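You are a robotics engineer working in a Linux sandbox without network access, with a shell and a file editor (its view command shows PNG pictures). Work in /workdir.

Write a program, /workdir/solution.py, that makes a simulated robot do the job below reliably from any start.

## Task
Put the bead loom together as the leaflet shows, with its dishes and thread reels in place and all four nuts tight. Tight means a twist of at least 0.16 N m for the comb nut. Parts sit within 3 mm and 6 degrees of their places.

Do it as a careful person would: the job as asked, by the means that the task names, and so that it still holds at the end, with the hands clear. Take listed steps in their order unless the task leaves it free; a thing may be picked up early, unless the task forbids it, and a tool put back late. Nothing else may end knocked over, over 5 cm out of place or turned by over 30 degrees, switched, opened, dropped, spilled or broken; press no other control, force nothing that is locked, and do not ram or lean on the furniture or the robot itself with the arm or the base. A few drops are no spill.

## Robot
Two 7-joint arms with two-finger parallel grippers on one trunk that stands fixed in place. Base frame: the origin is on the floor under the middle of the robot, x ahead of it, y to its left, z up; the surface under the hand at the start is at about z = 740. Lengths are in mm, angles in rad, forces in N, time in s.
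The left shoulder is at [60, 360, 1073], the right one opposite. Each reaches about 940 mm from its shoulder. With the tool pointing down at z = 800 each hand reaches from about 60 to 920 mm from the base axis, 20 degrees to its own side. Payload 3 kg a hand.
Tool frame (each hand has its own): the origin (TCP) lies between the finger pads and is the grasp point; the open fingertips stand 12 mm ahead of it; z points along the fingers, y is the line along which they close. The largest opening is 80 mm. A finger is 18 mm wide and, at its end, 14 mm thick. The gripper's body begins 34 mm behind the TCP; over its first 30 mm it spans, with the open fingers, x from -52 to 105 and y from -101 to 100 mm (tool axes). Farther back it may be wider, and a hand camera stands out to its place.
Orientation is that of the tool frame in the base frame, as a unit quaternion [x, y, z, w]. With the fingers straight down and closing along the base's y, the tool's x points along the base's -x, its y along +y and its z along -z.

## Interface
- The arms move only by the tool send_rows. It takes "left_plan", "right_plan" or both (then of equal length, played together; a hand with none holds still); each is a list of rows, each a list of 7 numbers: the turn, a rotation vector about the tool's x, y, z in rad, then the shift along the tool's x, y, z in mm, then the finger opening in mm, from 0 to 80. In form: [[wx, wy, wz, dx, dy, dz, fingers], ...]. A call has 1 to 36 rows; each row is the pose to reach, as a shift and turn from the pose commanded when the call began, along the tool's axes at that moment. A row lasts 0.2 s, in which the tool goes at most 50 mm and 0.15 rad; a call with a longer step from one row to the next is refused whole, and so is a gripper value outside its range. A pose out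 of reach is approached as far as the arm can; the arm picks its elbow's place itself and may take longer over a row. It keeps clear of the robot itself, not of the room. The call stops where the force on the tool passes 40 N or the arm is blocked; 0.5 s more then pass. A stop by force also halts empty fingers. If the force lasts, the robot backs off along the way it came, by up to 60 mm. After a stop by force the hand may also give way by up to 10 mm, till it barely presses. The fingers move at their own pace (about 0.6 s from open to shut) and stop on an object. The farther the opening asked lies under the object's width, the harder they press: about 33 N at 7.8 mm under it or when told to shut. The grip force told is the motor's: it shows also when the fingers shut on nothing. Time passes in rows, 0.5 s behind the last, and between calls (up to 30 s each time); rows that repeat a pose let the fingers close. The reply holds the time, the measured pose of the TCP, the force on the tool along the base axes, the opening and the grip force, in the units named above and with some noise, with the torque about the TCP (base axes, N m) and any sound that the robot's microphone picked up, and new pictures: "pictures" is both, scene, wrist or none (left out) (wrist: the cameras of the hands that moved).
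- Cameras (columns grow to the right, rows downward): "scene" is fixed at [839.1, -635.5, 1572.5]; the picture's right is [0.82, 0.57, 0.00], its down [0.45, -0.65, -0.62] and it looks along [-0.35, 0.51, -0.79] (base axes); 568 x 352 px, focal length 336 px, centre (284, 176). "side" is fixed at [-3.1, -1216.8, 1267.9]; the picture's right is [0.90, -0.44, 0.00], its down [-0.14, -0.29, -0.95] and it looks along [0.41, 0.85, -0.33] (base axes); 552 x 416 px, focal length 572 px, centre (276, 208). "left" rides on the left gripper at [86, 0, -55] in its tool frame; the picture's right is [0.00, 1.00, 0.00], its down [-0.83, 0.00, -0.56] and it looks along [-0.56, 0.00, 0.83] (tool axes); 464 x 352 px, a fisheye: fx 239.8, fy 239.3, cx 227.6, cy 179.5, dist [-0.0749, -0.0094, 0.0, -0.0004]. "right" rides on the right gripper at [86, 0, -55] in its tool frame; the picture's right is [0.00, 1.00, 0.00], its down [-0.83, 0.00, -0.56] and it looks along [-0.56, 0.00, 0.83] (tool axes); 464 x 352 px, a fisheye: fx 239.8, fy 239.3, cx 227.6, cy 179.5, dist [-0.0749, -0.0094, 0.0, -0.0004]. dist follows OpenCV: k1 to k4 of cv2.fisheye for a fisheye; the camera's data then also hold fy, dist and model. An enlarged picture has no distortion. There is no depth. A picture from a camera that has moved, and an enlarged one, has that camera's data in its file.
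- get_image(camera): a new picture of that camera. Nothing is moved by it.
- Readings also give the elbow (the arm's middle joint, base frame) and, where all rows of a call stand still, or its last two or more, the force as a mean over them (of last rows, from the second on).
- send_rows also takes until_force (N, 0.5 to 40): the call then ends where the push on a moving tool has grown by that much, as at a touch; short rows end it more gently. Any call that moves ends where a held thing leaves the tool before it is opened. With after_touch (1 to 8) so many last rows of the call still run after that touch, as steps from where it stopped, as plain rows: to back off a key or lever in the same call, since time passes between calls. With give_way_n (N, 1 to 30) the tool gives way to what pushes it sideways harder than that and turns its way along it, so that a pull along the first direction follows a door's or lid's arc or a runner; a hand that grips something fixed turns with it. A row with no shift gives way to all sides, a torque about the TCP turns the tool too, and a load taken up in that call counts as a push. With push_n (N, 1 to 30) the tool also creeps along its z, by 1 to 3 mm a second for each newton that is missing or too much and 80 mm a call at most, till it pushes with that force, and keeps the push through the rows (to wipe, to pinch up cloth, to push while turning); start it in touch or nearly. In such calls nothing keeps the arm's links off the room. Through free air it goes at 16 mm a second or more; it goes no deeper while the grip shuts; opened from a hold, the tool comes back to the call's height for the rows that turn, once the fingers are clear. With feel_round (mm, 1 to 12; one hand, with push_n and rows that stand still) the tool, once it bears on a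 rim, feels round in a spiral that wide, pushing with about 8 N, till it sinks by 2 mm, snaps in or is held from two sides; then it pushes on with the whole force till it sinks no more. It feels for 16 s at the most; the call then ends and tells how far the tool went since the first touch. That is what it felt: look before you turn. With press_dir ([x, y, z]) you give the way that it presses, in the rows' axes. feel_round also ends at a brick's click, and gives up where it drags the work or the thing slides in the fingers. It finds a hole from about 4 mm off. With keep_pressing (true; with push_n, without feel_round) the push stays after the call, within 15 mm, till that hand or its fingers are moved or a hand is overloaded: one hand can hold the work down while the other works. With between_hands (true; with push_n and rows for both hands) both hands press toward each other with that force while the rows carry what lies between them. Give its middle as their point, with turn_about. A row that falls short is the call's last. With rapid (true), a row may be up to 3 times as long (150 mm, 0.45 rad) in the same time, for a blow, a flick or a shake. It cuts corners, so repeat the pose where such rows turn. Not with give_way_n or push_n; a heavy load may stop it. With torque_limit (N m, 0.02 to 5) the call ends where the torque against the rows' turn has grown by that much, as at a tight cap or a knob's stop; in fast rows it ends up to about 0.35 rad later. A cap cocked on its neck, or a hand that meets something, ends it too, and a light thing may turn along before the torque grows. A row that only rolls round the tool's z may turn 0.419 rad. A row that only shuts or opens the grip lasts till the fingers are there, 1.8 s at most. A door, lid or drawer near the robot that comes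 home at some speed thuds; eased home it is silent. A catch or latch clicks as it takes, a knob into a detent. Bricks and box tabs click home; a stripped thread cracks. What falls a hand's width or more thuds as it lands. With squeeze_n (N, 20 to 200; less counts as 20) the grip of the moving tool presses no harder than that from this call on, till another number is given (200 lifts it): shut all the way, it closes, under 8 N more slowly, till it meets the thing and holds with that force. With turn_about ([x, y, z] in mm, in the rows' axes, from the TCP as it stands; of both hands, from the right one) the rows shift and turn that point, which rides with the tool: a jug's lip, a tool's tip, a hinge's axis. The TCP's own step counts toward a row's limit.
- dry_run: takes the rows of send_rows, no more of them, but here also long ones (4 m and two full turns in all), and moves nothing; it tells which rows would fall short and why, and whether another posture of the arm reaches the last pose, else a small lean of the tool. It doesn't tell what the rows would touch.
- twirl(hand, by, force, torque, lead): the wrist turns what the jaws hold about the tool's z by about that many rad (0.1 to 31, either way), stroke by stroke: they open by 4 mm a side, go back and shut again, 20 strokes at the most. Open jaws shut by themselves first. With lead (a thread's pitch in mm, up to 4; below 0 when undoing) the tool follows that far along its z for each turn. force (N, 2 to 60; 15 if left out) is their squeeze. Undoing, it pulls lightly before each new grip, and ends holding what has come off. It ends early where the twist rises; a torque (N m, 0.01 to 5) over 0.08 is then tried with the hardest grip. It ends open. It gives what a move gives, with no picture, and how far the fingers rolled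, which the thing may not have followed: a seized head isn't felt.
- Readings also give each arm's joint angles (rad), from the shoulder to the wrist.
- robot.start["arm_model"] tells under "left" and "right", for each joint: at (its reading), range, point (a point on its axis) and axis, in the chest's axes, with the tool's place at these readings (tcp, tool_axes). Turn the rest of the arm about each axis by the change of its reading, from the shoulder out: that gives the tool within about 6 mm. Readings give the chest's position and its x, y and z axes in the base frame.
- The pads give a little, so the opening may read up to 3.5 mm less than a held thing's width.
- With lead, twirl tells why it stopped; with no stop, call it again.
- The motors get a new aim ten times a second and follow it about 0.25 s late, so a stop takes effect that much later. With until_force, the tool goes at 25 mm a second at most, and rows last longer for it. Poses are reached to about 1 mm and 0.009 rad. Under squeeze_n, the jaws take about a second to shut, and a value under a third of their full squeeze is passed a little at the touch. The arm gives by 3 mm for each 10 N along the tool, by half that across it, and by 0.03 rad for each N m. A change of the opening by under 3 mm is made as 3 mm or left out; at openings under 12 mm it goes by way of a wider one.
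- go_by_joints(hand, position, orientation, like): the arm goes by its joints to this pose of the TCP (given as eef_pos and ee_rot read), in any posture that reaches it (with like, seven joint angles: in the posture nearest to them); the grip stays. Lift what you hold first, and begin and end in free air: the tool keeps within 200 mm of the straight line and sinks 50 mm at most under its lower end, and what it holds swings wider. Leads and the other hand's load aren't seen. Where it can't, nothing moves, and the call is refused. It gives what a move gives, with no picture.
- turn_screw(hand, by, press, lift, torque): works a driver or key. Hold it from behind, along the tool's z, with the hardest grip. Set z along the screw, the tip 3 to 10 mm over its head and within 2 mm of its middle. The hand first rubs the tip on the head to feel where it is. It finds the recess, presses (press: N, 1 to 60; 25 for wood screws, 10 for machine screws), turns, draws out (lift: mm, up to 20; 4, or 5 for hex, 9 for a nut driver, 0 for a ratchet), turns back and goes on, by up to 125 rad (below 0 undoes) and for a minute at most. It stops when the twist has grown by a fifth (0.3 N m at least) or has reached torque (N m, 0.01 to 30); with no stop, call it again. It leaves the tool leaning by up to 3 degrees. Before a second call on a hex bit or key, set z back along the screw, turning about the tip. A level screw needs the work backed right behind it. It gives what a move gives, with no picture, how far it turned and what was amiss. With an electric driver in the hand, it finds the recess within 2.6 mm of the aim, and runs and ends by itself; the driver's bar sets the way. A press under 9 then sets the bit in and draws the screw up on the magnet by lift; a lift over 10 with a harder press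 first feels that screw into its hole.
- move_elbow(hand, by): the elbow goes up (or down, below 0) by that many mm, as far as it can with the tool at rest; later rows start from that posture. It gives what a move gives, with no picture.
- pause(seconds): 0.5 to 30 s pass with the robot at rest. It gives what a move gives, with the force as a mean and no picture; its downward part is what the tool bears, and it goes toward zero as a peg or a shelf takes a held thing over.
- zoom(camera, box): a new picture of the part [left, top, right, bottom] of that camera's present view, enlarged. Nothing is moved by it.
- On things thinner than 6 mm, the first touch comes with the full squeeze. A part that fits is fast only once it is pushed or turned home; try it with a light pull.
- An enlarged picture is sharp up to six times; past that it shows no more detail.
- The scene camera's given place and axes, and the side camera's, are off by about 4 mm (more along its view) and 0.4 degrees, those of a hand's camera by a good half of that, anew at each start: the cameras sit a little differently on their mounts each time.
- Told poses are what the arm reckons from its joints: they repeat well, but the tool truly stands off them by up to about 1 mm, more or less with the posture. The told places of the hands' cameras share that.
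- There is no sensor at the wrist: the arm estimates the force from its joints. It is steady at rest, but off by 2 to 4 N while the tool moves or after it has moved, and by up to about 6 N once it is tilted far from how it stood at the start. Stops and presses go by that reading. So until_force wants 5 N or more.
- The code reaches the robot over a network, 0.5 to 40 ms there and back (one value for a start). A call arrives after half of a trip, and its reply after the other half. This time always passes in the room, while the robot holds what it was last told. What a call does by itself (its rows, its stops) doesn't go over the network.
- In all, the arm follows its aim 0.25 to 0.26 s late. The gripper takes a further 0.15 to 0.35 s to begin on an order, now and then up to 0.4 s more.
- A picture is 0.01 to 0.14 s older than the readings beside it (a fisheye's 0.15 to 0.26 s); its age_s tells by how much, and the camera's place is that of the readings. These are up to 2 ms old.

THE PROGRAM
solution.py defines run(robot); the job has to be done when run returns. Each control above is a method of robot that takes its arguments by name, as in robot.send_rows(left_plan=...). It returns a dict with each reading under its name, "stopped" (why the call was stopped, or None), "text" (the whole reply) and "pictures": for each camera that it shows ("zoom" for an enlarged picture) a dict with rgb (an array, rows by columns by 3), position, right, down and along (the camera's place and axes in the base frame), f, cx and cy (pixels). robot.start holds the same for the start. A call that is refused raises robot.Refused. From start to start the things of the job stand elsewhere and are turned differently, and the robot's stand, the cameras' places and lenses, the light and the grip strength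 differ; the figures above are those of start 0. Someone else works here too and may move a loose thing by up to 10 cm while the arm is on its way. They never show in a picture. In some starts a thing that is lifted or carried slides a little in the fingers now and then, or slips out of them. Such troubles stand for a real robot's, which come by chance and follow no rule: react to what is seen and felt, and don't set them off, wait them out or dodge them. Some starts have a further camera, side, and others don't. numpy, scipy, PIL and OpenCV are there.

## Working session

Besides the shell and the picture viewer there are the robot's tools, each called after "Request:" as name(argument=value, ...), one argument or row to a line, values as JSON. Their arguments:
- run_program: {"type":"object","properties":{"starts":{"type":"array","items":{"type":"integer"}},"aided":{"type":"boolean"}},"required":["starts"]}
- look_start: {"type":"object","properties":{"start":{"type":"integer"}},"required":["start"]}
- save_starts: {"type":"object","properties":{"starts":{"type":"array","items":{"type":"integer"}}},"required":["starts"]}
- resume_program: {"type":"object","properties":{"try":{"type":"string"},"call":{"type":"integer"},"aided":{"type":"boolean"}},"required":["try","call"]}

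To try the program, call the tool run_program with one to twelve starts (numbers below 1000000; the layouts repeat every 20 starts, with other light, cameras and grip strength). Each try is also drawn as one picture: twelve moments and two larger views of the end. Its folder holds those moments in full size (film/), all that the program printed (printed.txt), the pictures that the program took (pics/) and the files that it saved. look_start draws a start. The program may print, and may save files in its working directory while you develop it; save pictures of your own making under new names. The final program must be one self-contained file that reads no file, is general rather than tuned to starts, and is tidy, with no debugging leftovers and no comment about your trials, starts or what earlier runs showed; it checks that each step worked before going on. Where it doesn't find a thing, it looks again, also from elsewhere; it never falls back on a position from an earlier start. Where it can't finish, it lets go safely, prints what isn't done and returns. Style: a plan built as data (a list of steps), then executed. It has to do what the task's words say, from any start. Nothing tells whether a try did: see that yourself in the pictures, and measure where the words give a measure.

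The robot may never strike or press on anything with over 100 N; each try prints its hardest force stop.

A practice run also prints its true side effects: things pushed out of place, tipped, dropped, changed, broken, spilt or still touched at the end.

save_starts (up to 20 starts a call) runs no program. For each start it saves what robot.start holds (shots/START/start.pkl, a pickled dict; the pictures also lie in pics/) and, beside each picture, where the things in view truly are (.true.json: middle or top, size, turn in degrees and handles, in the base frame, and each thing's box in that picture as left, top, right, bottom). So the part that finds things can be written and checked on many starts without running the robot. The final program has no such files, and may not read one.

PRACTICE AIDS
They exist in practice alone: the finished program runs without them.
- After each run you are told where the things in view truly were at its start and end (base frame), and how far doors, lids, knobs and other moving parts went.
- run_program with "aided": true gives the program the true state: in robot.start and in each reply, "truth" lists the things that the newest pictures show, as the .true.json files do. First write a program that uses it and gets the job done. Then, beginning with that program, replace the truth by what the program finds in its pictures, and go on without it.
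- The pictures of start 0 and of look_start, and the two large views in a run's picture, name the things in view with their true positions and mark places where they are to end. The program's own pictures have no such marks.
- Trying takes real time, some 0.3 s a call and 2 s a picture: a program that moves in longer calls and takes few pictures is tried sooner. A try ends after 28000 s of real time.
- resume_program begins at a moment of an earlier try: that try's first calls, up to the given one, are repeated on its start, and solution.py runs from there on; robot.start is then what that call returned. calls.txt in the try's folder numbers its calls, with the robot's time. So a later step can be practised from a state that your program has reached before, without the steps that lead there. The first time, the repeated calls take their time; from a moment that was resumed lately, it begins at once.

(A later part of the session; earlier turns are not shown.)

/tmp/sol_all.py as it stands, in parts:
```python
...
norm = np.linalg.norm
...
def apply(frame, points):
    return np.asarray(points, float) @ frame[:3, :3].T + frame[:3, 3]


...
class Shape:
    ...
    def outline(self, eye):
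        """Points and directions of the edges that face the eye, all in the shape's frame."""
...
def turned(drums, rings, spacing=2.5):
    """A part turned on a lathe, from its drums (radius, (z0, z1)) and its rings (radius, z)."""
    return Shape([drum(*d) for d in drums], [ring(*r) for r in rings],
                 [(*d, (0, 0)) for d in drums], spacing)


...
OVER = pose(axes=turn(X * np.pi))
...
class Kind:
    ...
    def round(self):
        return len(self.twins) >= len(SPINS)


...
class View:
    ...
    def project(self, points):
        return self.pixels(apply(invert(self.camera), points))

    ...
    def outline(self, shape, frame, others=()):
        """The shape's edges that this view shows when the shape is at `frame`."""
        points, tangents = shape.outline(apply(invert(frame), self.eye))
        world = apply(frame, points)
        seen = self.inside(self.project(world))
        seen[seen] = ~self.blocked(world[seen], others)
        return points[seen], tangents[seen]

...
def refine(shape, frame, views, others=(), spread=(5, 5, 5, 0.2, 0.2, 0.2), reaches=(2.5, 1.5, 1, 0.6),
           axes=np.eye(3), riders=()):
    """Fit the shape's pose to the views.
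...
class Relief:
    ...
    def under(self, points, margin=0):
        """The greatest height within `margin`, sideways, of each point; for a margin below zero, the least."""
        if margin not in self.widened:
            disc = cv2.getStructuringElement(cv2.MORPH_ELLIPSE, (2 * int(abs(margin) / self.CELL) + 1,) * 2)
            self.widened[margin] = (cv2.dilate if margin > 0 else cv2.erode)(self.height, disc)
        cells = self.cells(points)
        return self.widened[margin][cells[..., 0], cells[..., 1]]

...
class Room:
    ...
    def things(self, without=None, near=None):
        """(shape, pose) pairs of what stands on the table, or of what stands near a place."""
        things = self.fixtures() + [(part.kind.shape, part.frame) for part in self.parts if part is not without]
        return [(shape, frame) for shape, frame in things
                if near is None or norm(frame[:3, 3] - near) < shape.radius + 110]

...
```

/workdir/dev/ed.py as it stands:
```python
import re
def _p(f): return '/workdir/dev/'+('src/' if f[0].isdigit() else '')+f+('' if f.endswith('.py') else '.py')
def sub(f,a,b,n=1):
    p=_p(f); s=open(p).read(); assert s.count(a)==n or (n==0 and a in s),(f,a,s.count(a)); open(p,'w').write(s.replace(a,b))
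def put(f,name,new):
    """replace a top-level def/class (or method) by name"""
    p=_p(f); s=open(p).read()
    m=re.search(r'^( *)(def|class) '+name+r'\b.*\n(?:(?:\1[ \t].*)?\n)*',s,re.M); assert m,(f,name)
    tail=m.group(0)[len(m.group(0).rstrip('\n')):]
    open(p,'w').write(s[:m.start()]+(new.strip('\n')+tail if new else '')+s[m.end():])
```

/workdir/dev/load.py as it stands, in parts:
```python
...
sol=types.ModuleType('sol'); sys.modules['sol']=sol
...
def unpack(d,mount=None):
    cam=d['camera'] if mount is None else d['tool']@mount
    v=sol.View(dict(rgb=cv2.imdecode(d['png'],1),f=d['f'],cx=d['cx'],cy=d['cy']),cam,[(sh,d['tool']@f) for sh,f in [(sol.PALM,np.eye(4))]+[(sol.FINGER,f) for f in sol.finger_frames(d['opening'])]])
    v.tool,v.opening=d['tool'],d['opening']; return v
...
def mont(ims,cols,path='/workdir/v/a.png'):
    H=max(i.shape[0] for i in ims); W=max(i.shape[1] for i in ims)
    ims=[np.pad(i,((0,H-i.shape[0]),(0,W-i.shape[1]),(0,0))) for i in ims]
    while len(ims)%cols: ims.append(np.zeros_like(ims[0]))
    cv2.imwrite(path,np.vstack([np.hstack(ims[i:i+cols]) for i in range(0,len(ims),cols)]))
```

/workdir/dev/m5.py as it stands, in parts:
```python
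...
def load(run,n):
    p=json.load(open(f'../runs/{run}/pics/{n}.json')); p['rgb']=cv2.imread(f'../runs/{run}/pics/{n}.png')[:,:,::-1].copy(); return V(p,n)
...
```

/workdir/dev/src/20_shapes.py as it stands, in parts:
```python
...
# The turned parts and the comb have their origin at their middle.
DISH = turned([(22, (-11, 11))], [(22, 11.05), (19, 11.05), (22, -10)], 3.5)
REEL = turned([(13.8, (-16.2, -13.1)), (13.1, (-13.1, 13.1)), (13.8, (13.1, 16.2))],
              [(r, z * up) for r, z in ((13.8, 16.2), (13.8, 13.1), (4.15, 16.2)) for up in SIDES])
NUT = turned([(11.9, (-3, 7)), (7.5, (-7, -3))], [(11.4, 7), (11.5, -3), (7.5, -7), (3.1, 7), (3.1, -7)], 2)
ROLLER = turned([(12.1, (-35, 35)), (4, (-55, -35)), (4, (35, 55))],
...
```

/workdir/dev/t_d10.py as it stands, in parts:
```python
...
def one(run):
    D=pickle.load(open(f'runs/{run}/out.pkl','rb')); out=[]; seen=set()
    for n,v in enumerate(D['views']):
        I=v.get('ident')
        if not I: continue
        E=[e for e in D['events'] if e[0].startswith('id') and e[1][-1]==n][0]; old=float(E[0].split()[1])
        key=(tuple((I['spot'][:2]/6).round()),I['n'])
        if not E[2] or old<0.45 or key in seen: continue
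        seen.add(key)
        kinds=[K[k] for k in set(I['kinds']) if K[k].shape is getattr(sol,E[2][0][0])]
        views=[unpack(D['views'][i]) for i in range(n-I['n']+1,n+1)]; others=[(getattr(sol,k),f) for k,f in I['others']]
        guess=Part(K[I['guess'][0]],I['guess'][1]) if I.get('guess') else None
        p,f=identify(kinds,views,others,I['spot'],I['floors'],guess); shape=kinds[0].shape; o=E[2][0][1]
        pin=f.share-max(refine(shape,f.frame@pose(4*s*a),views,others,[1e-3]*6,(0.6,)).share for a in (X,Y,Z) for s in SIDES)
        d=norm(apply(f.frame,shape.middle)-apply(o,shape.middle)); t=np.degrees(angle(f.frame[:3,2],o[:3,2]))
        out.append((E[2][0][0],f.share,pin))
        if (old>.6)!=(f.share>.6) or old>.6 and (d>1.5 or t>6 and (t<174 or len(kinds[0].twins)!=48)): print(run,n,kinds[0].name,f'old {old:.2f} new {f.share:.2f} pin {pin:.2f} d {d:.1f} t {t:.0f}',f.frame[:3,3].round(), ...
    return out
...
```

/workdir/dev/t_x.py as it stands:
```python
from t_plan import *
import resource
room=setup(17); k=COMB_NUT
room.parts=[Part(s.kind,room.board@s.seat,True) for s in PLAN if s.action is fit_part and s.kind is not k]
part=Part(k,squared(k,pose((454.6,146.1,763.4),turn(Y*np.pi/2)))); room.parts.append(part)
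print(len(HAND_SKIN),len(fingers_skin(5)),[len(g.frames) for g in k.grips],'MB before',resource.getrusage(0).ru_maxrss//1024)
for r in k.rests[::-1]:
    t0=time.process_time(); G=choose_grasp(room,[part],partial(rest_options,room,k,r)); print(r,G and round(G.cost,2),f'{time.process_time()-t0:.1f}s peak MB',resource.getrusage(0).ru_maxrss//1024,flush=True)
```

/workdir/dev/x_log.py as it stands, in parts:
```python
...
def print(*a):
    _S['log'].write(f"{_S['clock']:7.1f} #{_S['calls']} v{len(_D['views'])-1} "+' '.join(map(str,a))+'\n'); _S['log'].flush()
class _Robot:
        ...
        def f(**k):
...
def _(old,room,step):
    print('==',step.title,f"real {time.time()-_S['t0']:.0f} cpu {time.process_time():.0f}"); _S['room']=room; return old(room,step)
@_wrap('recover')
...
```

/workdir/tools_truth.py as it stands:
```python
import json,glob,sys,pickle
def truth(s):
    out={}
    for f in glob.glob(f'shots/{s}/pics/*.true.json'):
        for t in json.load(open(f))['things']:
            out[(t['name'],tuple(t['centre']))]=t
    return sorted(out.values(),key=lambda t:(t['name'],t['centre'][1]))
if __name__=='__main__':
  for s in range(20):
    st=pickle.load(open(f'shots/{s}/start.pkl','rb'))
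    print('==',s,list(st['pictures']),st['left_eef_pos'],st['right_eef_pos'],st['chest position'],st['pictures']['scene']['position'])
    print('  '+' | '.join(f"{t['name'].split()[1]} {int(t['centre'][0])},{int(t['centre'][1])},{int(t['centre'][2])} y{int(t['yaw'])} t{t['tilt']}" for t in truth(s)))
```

```bash
cd /workdir/dev; cat > _e.py <<'E'
from ed import *
put('50_room','gap','''
    def gap(self, frames, points, margin, batch=64):
        """For each frame, how far the points that it carries stay above things."""
        gaps = []
        for some in np.split(frames, range(batch, len(frames), batch)):
            placed = points @ some[:, :3, :3].transpose(0, 2, 1) + some[:, None, :3, 3]
            gaps.append((placed[..., 2] - self.under(placed, margin)).min(1))
        return np.concatenate(gaps)
''')
sub('x_log','''cpu {time.process_time():.0f}"''','''cpu {time.process_time():.0f} MB {__import__('resource').getrusage(0).ru_maxrss//1024}"''')
E
python _e.py; OMP_NUM_THREADS=1 python t_x.py; cat > t_c.py <<'E'
"""t_c.py run:view[r] ... crops round the fitted part"""
from load import *; import sol
ims=[]; size=int(os.environ.get('S',300)); C={}
for a in sys.argv[1:]:
    run,n=a.split(':'); D=C.setdefault(run,None) or pickle.load(open(f'runs/{run}/out.pkl','rb')); C[run]=D
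    raw=n.endswith('r'); n=int(n.rstrip('r')); E=[e for e in D['events'] if n in e[1]]; v=unpack(D['views'][n]); k,f=E[-1][2][0]; sh=getattr(sol,k)
    c=v.project(f[:3,3]); r=1.25*sh.radius*v.focal/np.linalg.norm(v.eye-f[:3,3]); s=size/2/r
    im=cv2.warpAffine(v.rgb[:,:,::-1].copy(),np.array([[s,0,size/2-s*c[0]],[0,s,size/2-s*c[1]]]),(size,size),flags=cv2.INTER_CUBIC)
    if not raw:
        for u in (v.project(sol.apply(f,v.outline(sh,f)[0]))-c)*s+size/2: cv2.circle(im,tuple(int(round(a*8)) for a in u),10,(0,255,0),-1,cv2.LINE_AA,3)
    cv2.putText(im,a[4:],(3,13),0,.42,(0,255,255),1); ims.append(im)
mont(ims,min(len(ims),int(os.environ.get('C',4))))
E
S=280 python t_c.py 022_start15:{45,46,47,51,54,55,56,144,145,146} 022_start11:{61,62}
```

```text
1160 354 [576, 576] MB before 86
[-0. -0. -1.] 3.18 2.4s peak MB 150
[-1. -0. -0.] 0.65 10.7s peak MB 179
[1. 0. 0.] 3.21 10.7s peak MB 179
[0. 0. 1.] 3.97 1.9s peak MB 179
```

View /workdir/v/a.png

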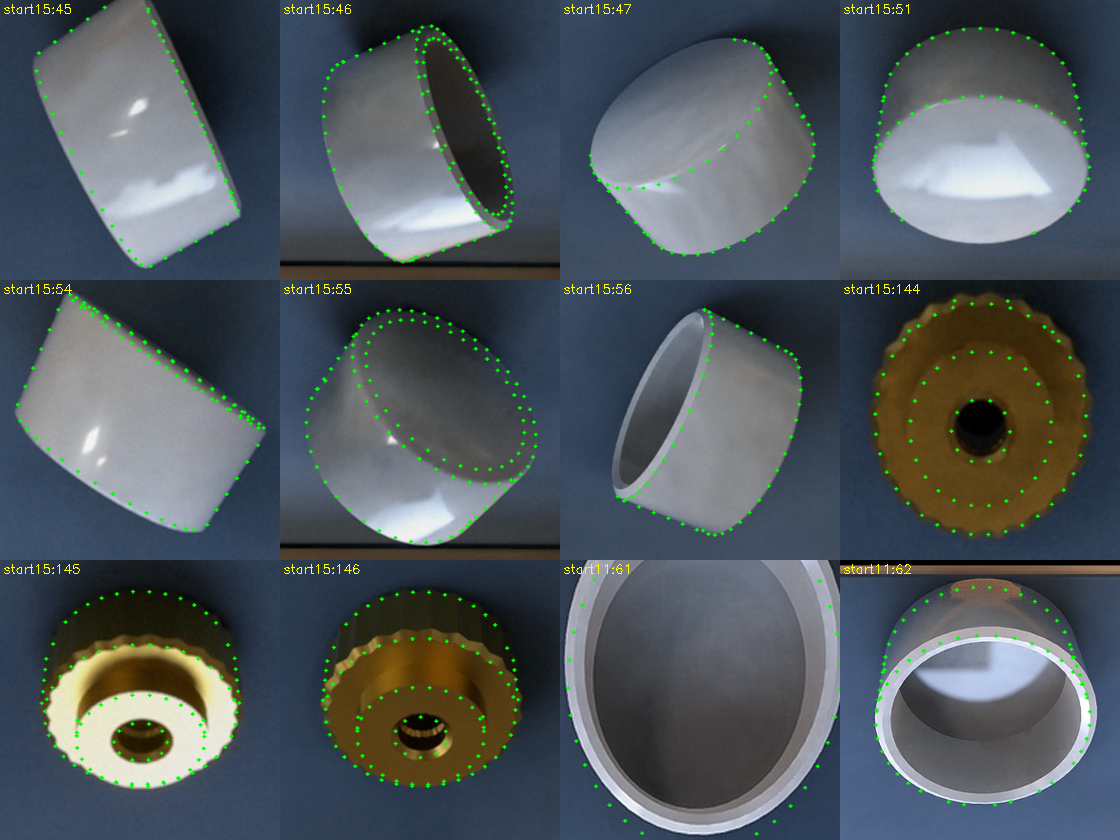

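```bash
cd /workdir/dev; cat t_d10.py; cat > t_x.py <<'E'
from load import *; from sol import *; import sol
from multiprocessing import Pool
def cases(kind):
    for d in sorted(glob.glob('runs/02[012]_*')):
        if not os.path.exists(d+'/out.pkl'): continue
        D=pickle.load(open(d+'/out.pkl','rb'))
        for tag,ns,pieces in D['events']:
            if tag.startswith('id') and pieces and pieces[0][0]==kind and float(tag[3:])>0.55:
                I=D['views'][ns[-1]]['ident']; yield d[5:],ns[-1],[D['views'][n] for n in ns],[(getattr(sol,k),f) for k,f in I['others']],pieces[0][1],I['truth']
V={'DISH':[turned([(22, (-11, 11))], [(22, 11.05), (19, 11.05), r], 3.5) for r in ((22,-10),(22,-11.05),(21.6,-11.05),(21.2,-11.05))],
   'NUT':[turned([(11.9, (-3, 7)), (7.5, (-7, -3))], [(a, 7), (b, -3), (c, -7), (3.1, 7), (d, -7)], 2) for a,b,c,d in((11.4,11.5,7.5,3.1),(11.4,11.5,7.5,3.7),(11.4,11.5,7.5,2.6),(11.4,11.5,7.2,3.1),(11.4,11.8,7.5,3.1),(11.4,11.2,7.5,3.1))]}
def job(a):
    kind,(run,n,views,others,f,T)=a; views=[unpack(v) for v in views]; T=min((t for t in T if kind.lower() in t['name']),key=lambda t:norm(f[:3,3]-t['centre']))
    fits=[[refine(s,g,views,others) for g in (f,f@OVER)] for s in V[kind]]
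    return T['tilt'],[[p[0].share,p[0].evidence-p[1].evidence,norm(p[0].frame[:3,3]-T['centre'])] for p in fits]
if __name__=='__main__':
    for kind in V:
        with Pool(2) as p: R=p.map(job,[(kind,c) for c in cases(kind)])
        for lo,hi in((0,10),(10,70),(70,110),(110,181)):
            A=np.array([r for t,r in R if lo<=t<hi and r[0][2]<4])
            if len(A): print(kind,lo,len(A),'share',A[...,0].mean(0),'min',A[...,0].min(0),'lead',np.abs(A[...,1]).min(0),'err',A[...,2].mean(0))
E
OMP_NUM_THREADS=1 timeout 570 python t_x.py
```

```text
"""replay all recorded identifications with the present code; print those that differ"""
from load import *; from sol import *
from multiprocessing import Pool
K={k.name:k for k in (BEAD_DISH,YELLOW_REEL,GREEN_REEL,COMB_NUT,LOOM_CHEEK,WARP_ROLLER,WARP_COMB)}
def one(run):
    D=pickle.load(open(f'runs/{run}/out.pkl','rb')); out=[]; seen=set()
    for n,v in enumerate(D['views']):
        I=v.get('ident')
        if not I: continue
        E=[e for e in D['events'] if e[0].startswith('id') and e[1][-1]==n][0]; old=float(E[0].split()[1])
        key=(tuple((I['spot'][:2]/6).round()),I['n'])
        if not E[2] or old<0.45 or key in seen: continue
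        seen.add(key)
        kinds=[K[k] for k in set(I['kinds']) if K[k].shape is getattr(sol,E[2][0][0])]
        views=[unpack(D['views'][i]) for i in range(n-I['n']+1,n+1)]; others=[(getattr(sol,k),f) for k,f in I['others']]
        guess=Part(K[I['guess'][0]],I['guess'][1]) if I.get('guess') else None
        p,f=identify(kinds,views,others,I['spot'],I['floors'],guess); shape=kinds[0].shape; o=E[2][0][1]
        pin=f.share-max(refine(shape,f.frame@pose(4*s*a),views,others,[1e-3]*6,(0.6,)).share for a in (X,Y,Z) for s in SIDES)
        d=norm(apply(f.frame,shape.middle)-apply(o,shape.middle)); t=np.degrees(angle(f.frame[:3,2],o[:3,2]))
        out.append((E[2][0][0],f.share,pin))
        if (old>.6)!=(f.share>.6) or old>.6 and (d>1.5 or t>6 and (t<174 or len(kinds[0].twins)!=48)): print(run,n,kinds[0].name,f'old {old:.2f} new {f.share:.2f} pin {pin:.2f} d {d:.1f} t {t:.0f}',f.frame[:3,3].round(),flush=True)
    return out
if __name__=='__main__':
    runs=sorted(os.path.basename(p) for a in sys.argv[1:] for p in glob.glob(f'runs/{a}*'))
    with Pool(2) as p: R=sum(p.map(one,runs,1),[])
    for k in sorted({r[0] for r in R}):
        a=np.array([r[1:] for r in R if r[0]==k and r[1]>.6]); print(k,len(a),'share',np.sort(a[:,0])[:4],'pin',np.sort(a[:,1])[:4],np.median(a[:,1]).round(2))
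DISH 0 24 share [0.87 0.85 0.86 0.85] min [0.79 0.77 0.78 0.76] lead [1.31 0.9  1.99 1.96] err [0.57 0.57 0.58 0.57]
DISH 10 20 share [0.84 0.83 0.83 0.82] min [0.74 0.74 0.72 0.7 ] lead [1.1  0.69 0.9  0.8 ] err [0.63 0.64 0.59 0.63]
DISH 70 7 share [0.69 0.73 0.76 0.75] min [0.57 0.64 0.61 0.59] lead [0.2  0.31 0.19 0.41] err [0.74 0.78 0.74 0.78]
DISH 110 3 share [0.82 0.85 0.73 0.65] min [0.78 0.84 0.73 0.64] lead [2.27 2.71 1.54 1.35] err [1.05 0.85 0.86 1.25]
NUT 0 59 share [0.79 0.79 0.79 0.79 0.8  0.79] min [0.69 0.69 0.69 0.69 0.69 0.66] lead [2.05 2.3  1.57 2.07 1.6  1.93] err [0.65 0.65 0.65 0.65 0.65 0.76]
NUT 10 7 share [0.73 0.73 0.73 0.72 0.74 0.74] min [0.7  0.7  0.7  0.7  0.71 0.68] lead [2.88 2.95 2.77 2.72 2.84 3.23] err [0.9  0.9  0.9  0.9  0.88 1.  ]
NUT 70 26 share [0.8  0.81 0.8  0.79 0.8  0.8 ] min [0.72 0.73 0.73 0.72 0.71 0.73] lead [2.89 3.13 2.77 2.37 2.76 2.82] err [0.92 0.92 0.92 0.91 0.9  0.97]
NUT 110 24 share [0.67 0.68 0.66 0.63 0.67 0.68] min [0.64 0.65 0.63 0.6  0.63 0.65] lead [0.03 0.69 0.14 0.34 0.   0.82] err [0.97 0.9  0.88 1.1  0.91 0.84]
```

```bash
cd /workdir/dev; cat > _e.py <<'E'
from ed import *
sub('20_shapes','(22, -10)], 3.5)','(21.8, -11.05)], 3.5)')
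sub('20_shapes','(3.1, 7), (3.1, -7)]','(3.1, 7), (3.7, -7)]')
E
python _e.py; (OMP_NUM_THREADS=1 nohup python t_d10.py 022_start11 022_start15 022_start6 021_start4 017 > /tmp/d10.txt 2>&1 &); sleep 420; cat /tmp/d10.txt
```

```text
017_start105 34 comb nut old 0.72 new 0.80 pin 0.37 d 1.5 t 0 [360. -81. 759.]
017_start109 77 loom cheek old 0.46 new 0.73 pin 0.21 d 21.7 t 1 [616. 174. 797.]
017_start109 80 loom cheek old 0.55 new 0.71 pin 0.19 d 11.8 t 1 [616. 174. 796.]
022_start15 56 bead dish old 0.59 new 0.68 pin 0.34 d 0.2 t 180 [405. -15. 774.]
CHEEK 4 share [0.7  0.71 0.73 0.82] pin [0.14 0.19 0.21 0.29] 0.2
COMB 1 share [0.93] pin [0.16] 0.16
DISH 43 share [0.68 0.75 0.76 0.78] pin [0.27 0.3  0.31 0.32] 0.4
NUT 85 share [0.66 0.66 0.67 0.68] pin [0.18 0.19 0.2  0.21] 0.33
REEL 32 share [0.75 0.79 0.79 0.8 ] pin [0.23 0.24 0.25 0.25] 0.29
```

```bash
cd /workdir; ls; ls dev/src; wc -l dev/src/*; ls runs | tail -8; cat dev/build.py
```

```text
dev
pics
runs
shots
solution.py
start0
tools_truth.py
v
10_head.py
20_shapes.py
25_kinds.py
30_vision.py
35_find.py
40_arm.py
50_room.py
60_survey.py
70_choose.py
75_handle.py
80_plan.py
   72 dev/src/10_head.py
  184 dev/src/20_shapes.py
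   95 dev/src/25_kinds.py
  221 dev/src/30_vision.py
  149 dev/src/35_find.py
  216 dev/src/40_arm.py
  193 dev/src/50_room.py
  170 dev/src/60_survey.py
  207 dev/src/70_choose.py
  232 dev/src/75_handle.py
  221 dev/src/80_plan.py
 1960 total
021_start11
021_start15
021_start3
021_start4
022_start11
022_start15
022_start17
022_start6
"""build.py [extra files...]: solution.py = src + extras"""
import glob,sys
src='\n'.join(open(f).read() for f in sorted(glob.glob('/workdir/dev/src/*.py')))
src+=''.join('\n\n'+open(f).read() for f in sys.argv[1:])
compile(src,'solution.py','exec')
open('/workdir/solution.py','w').write(src.rstrip()+'\n')
```

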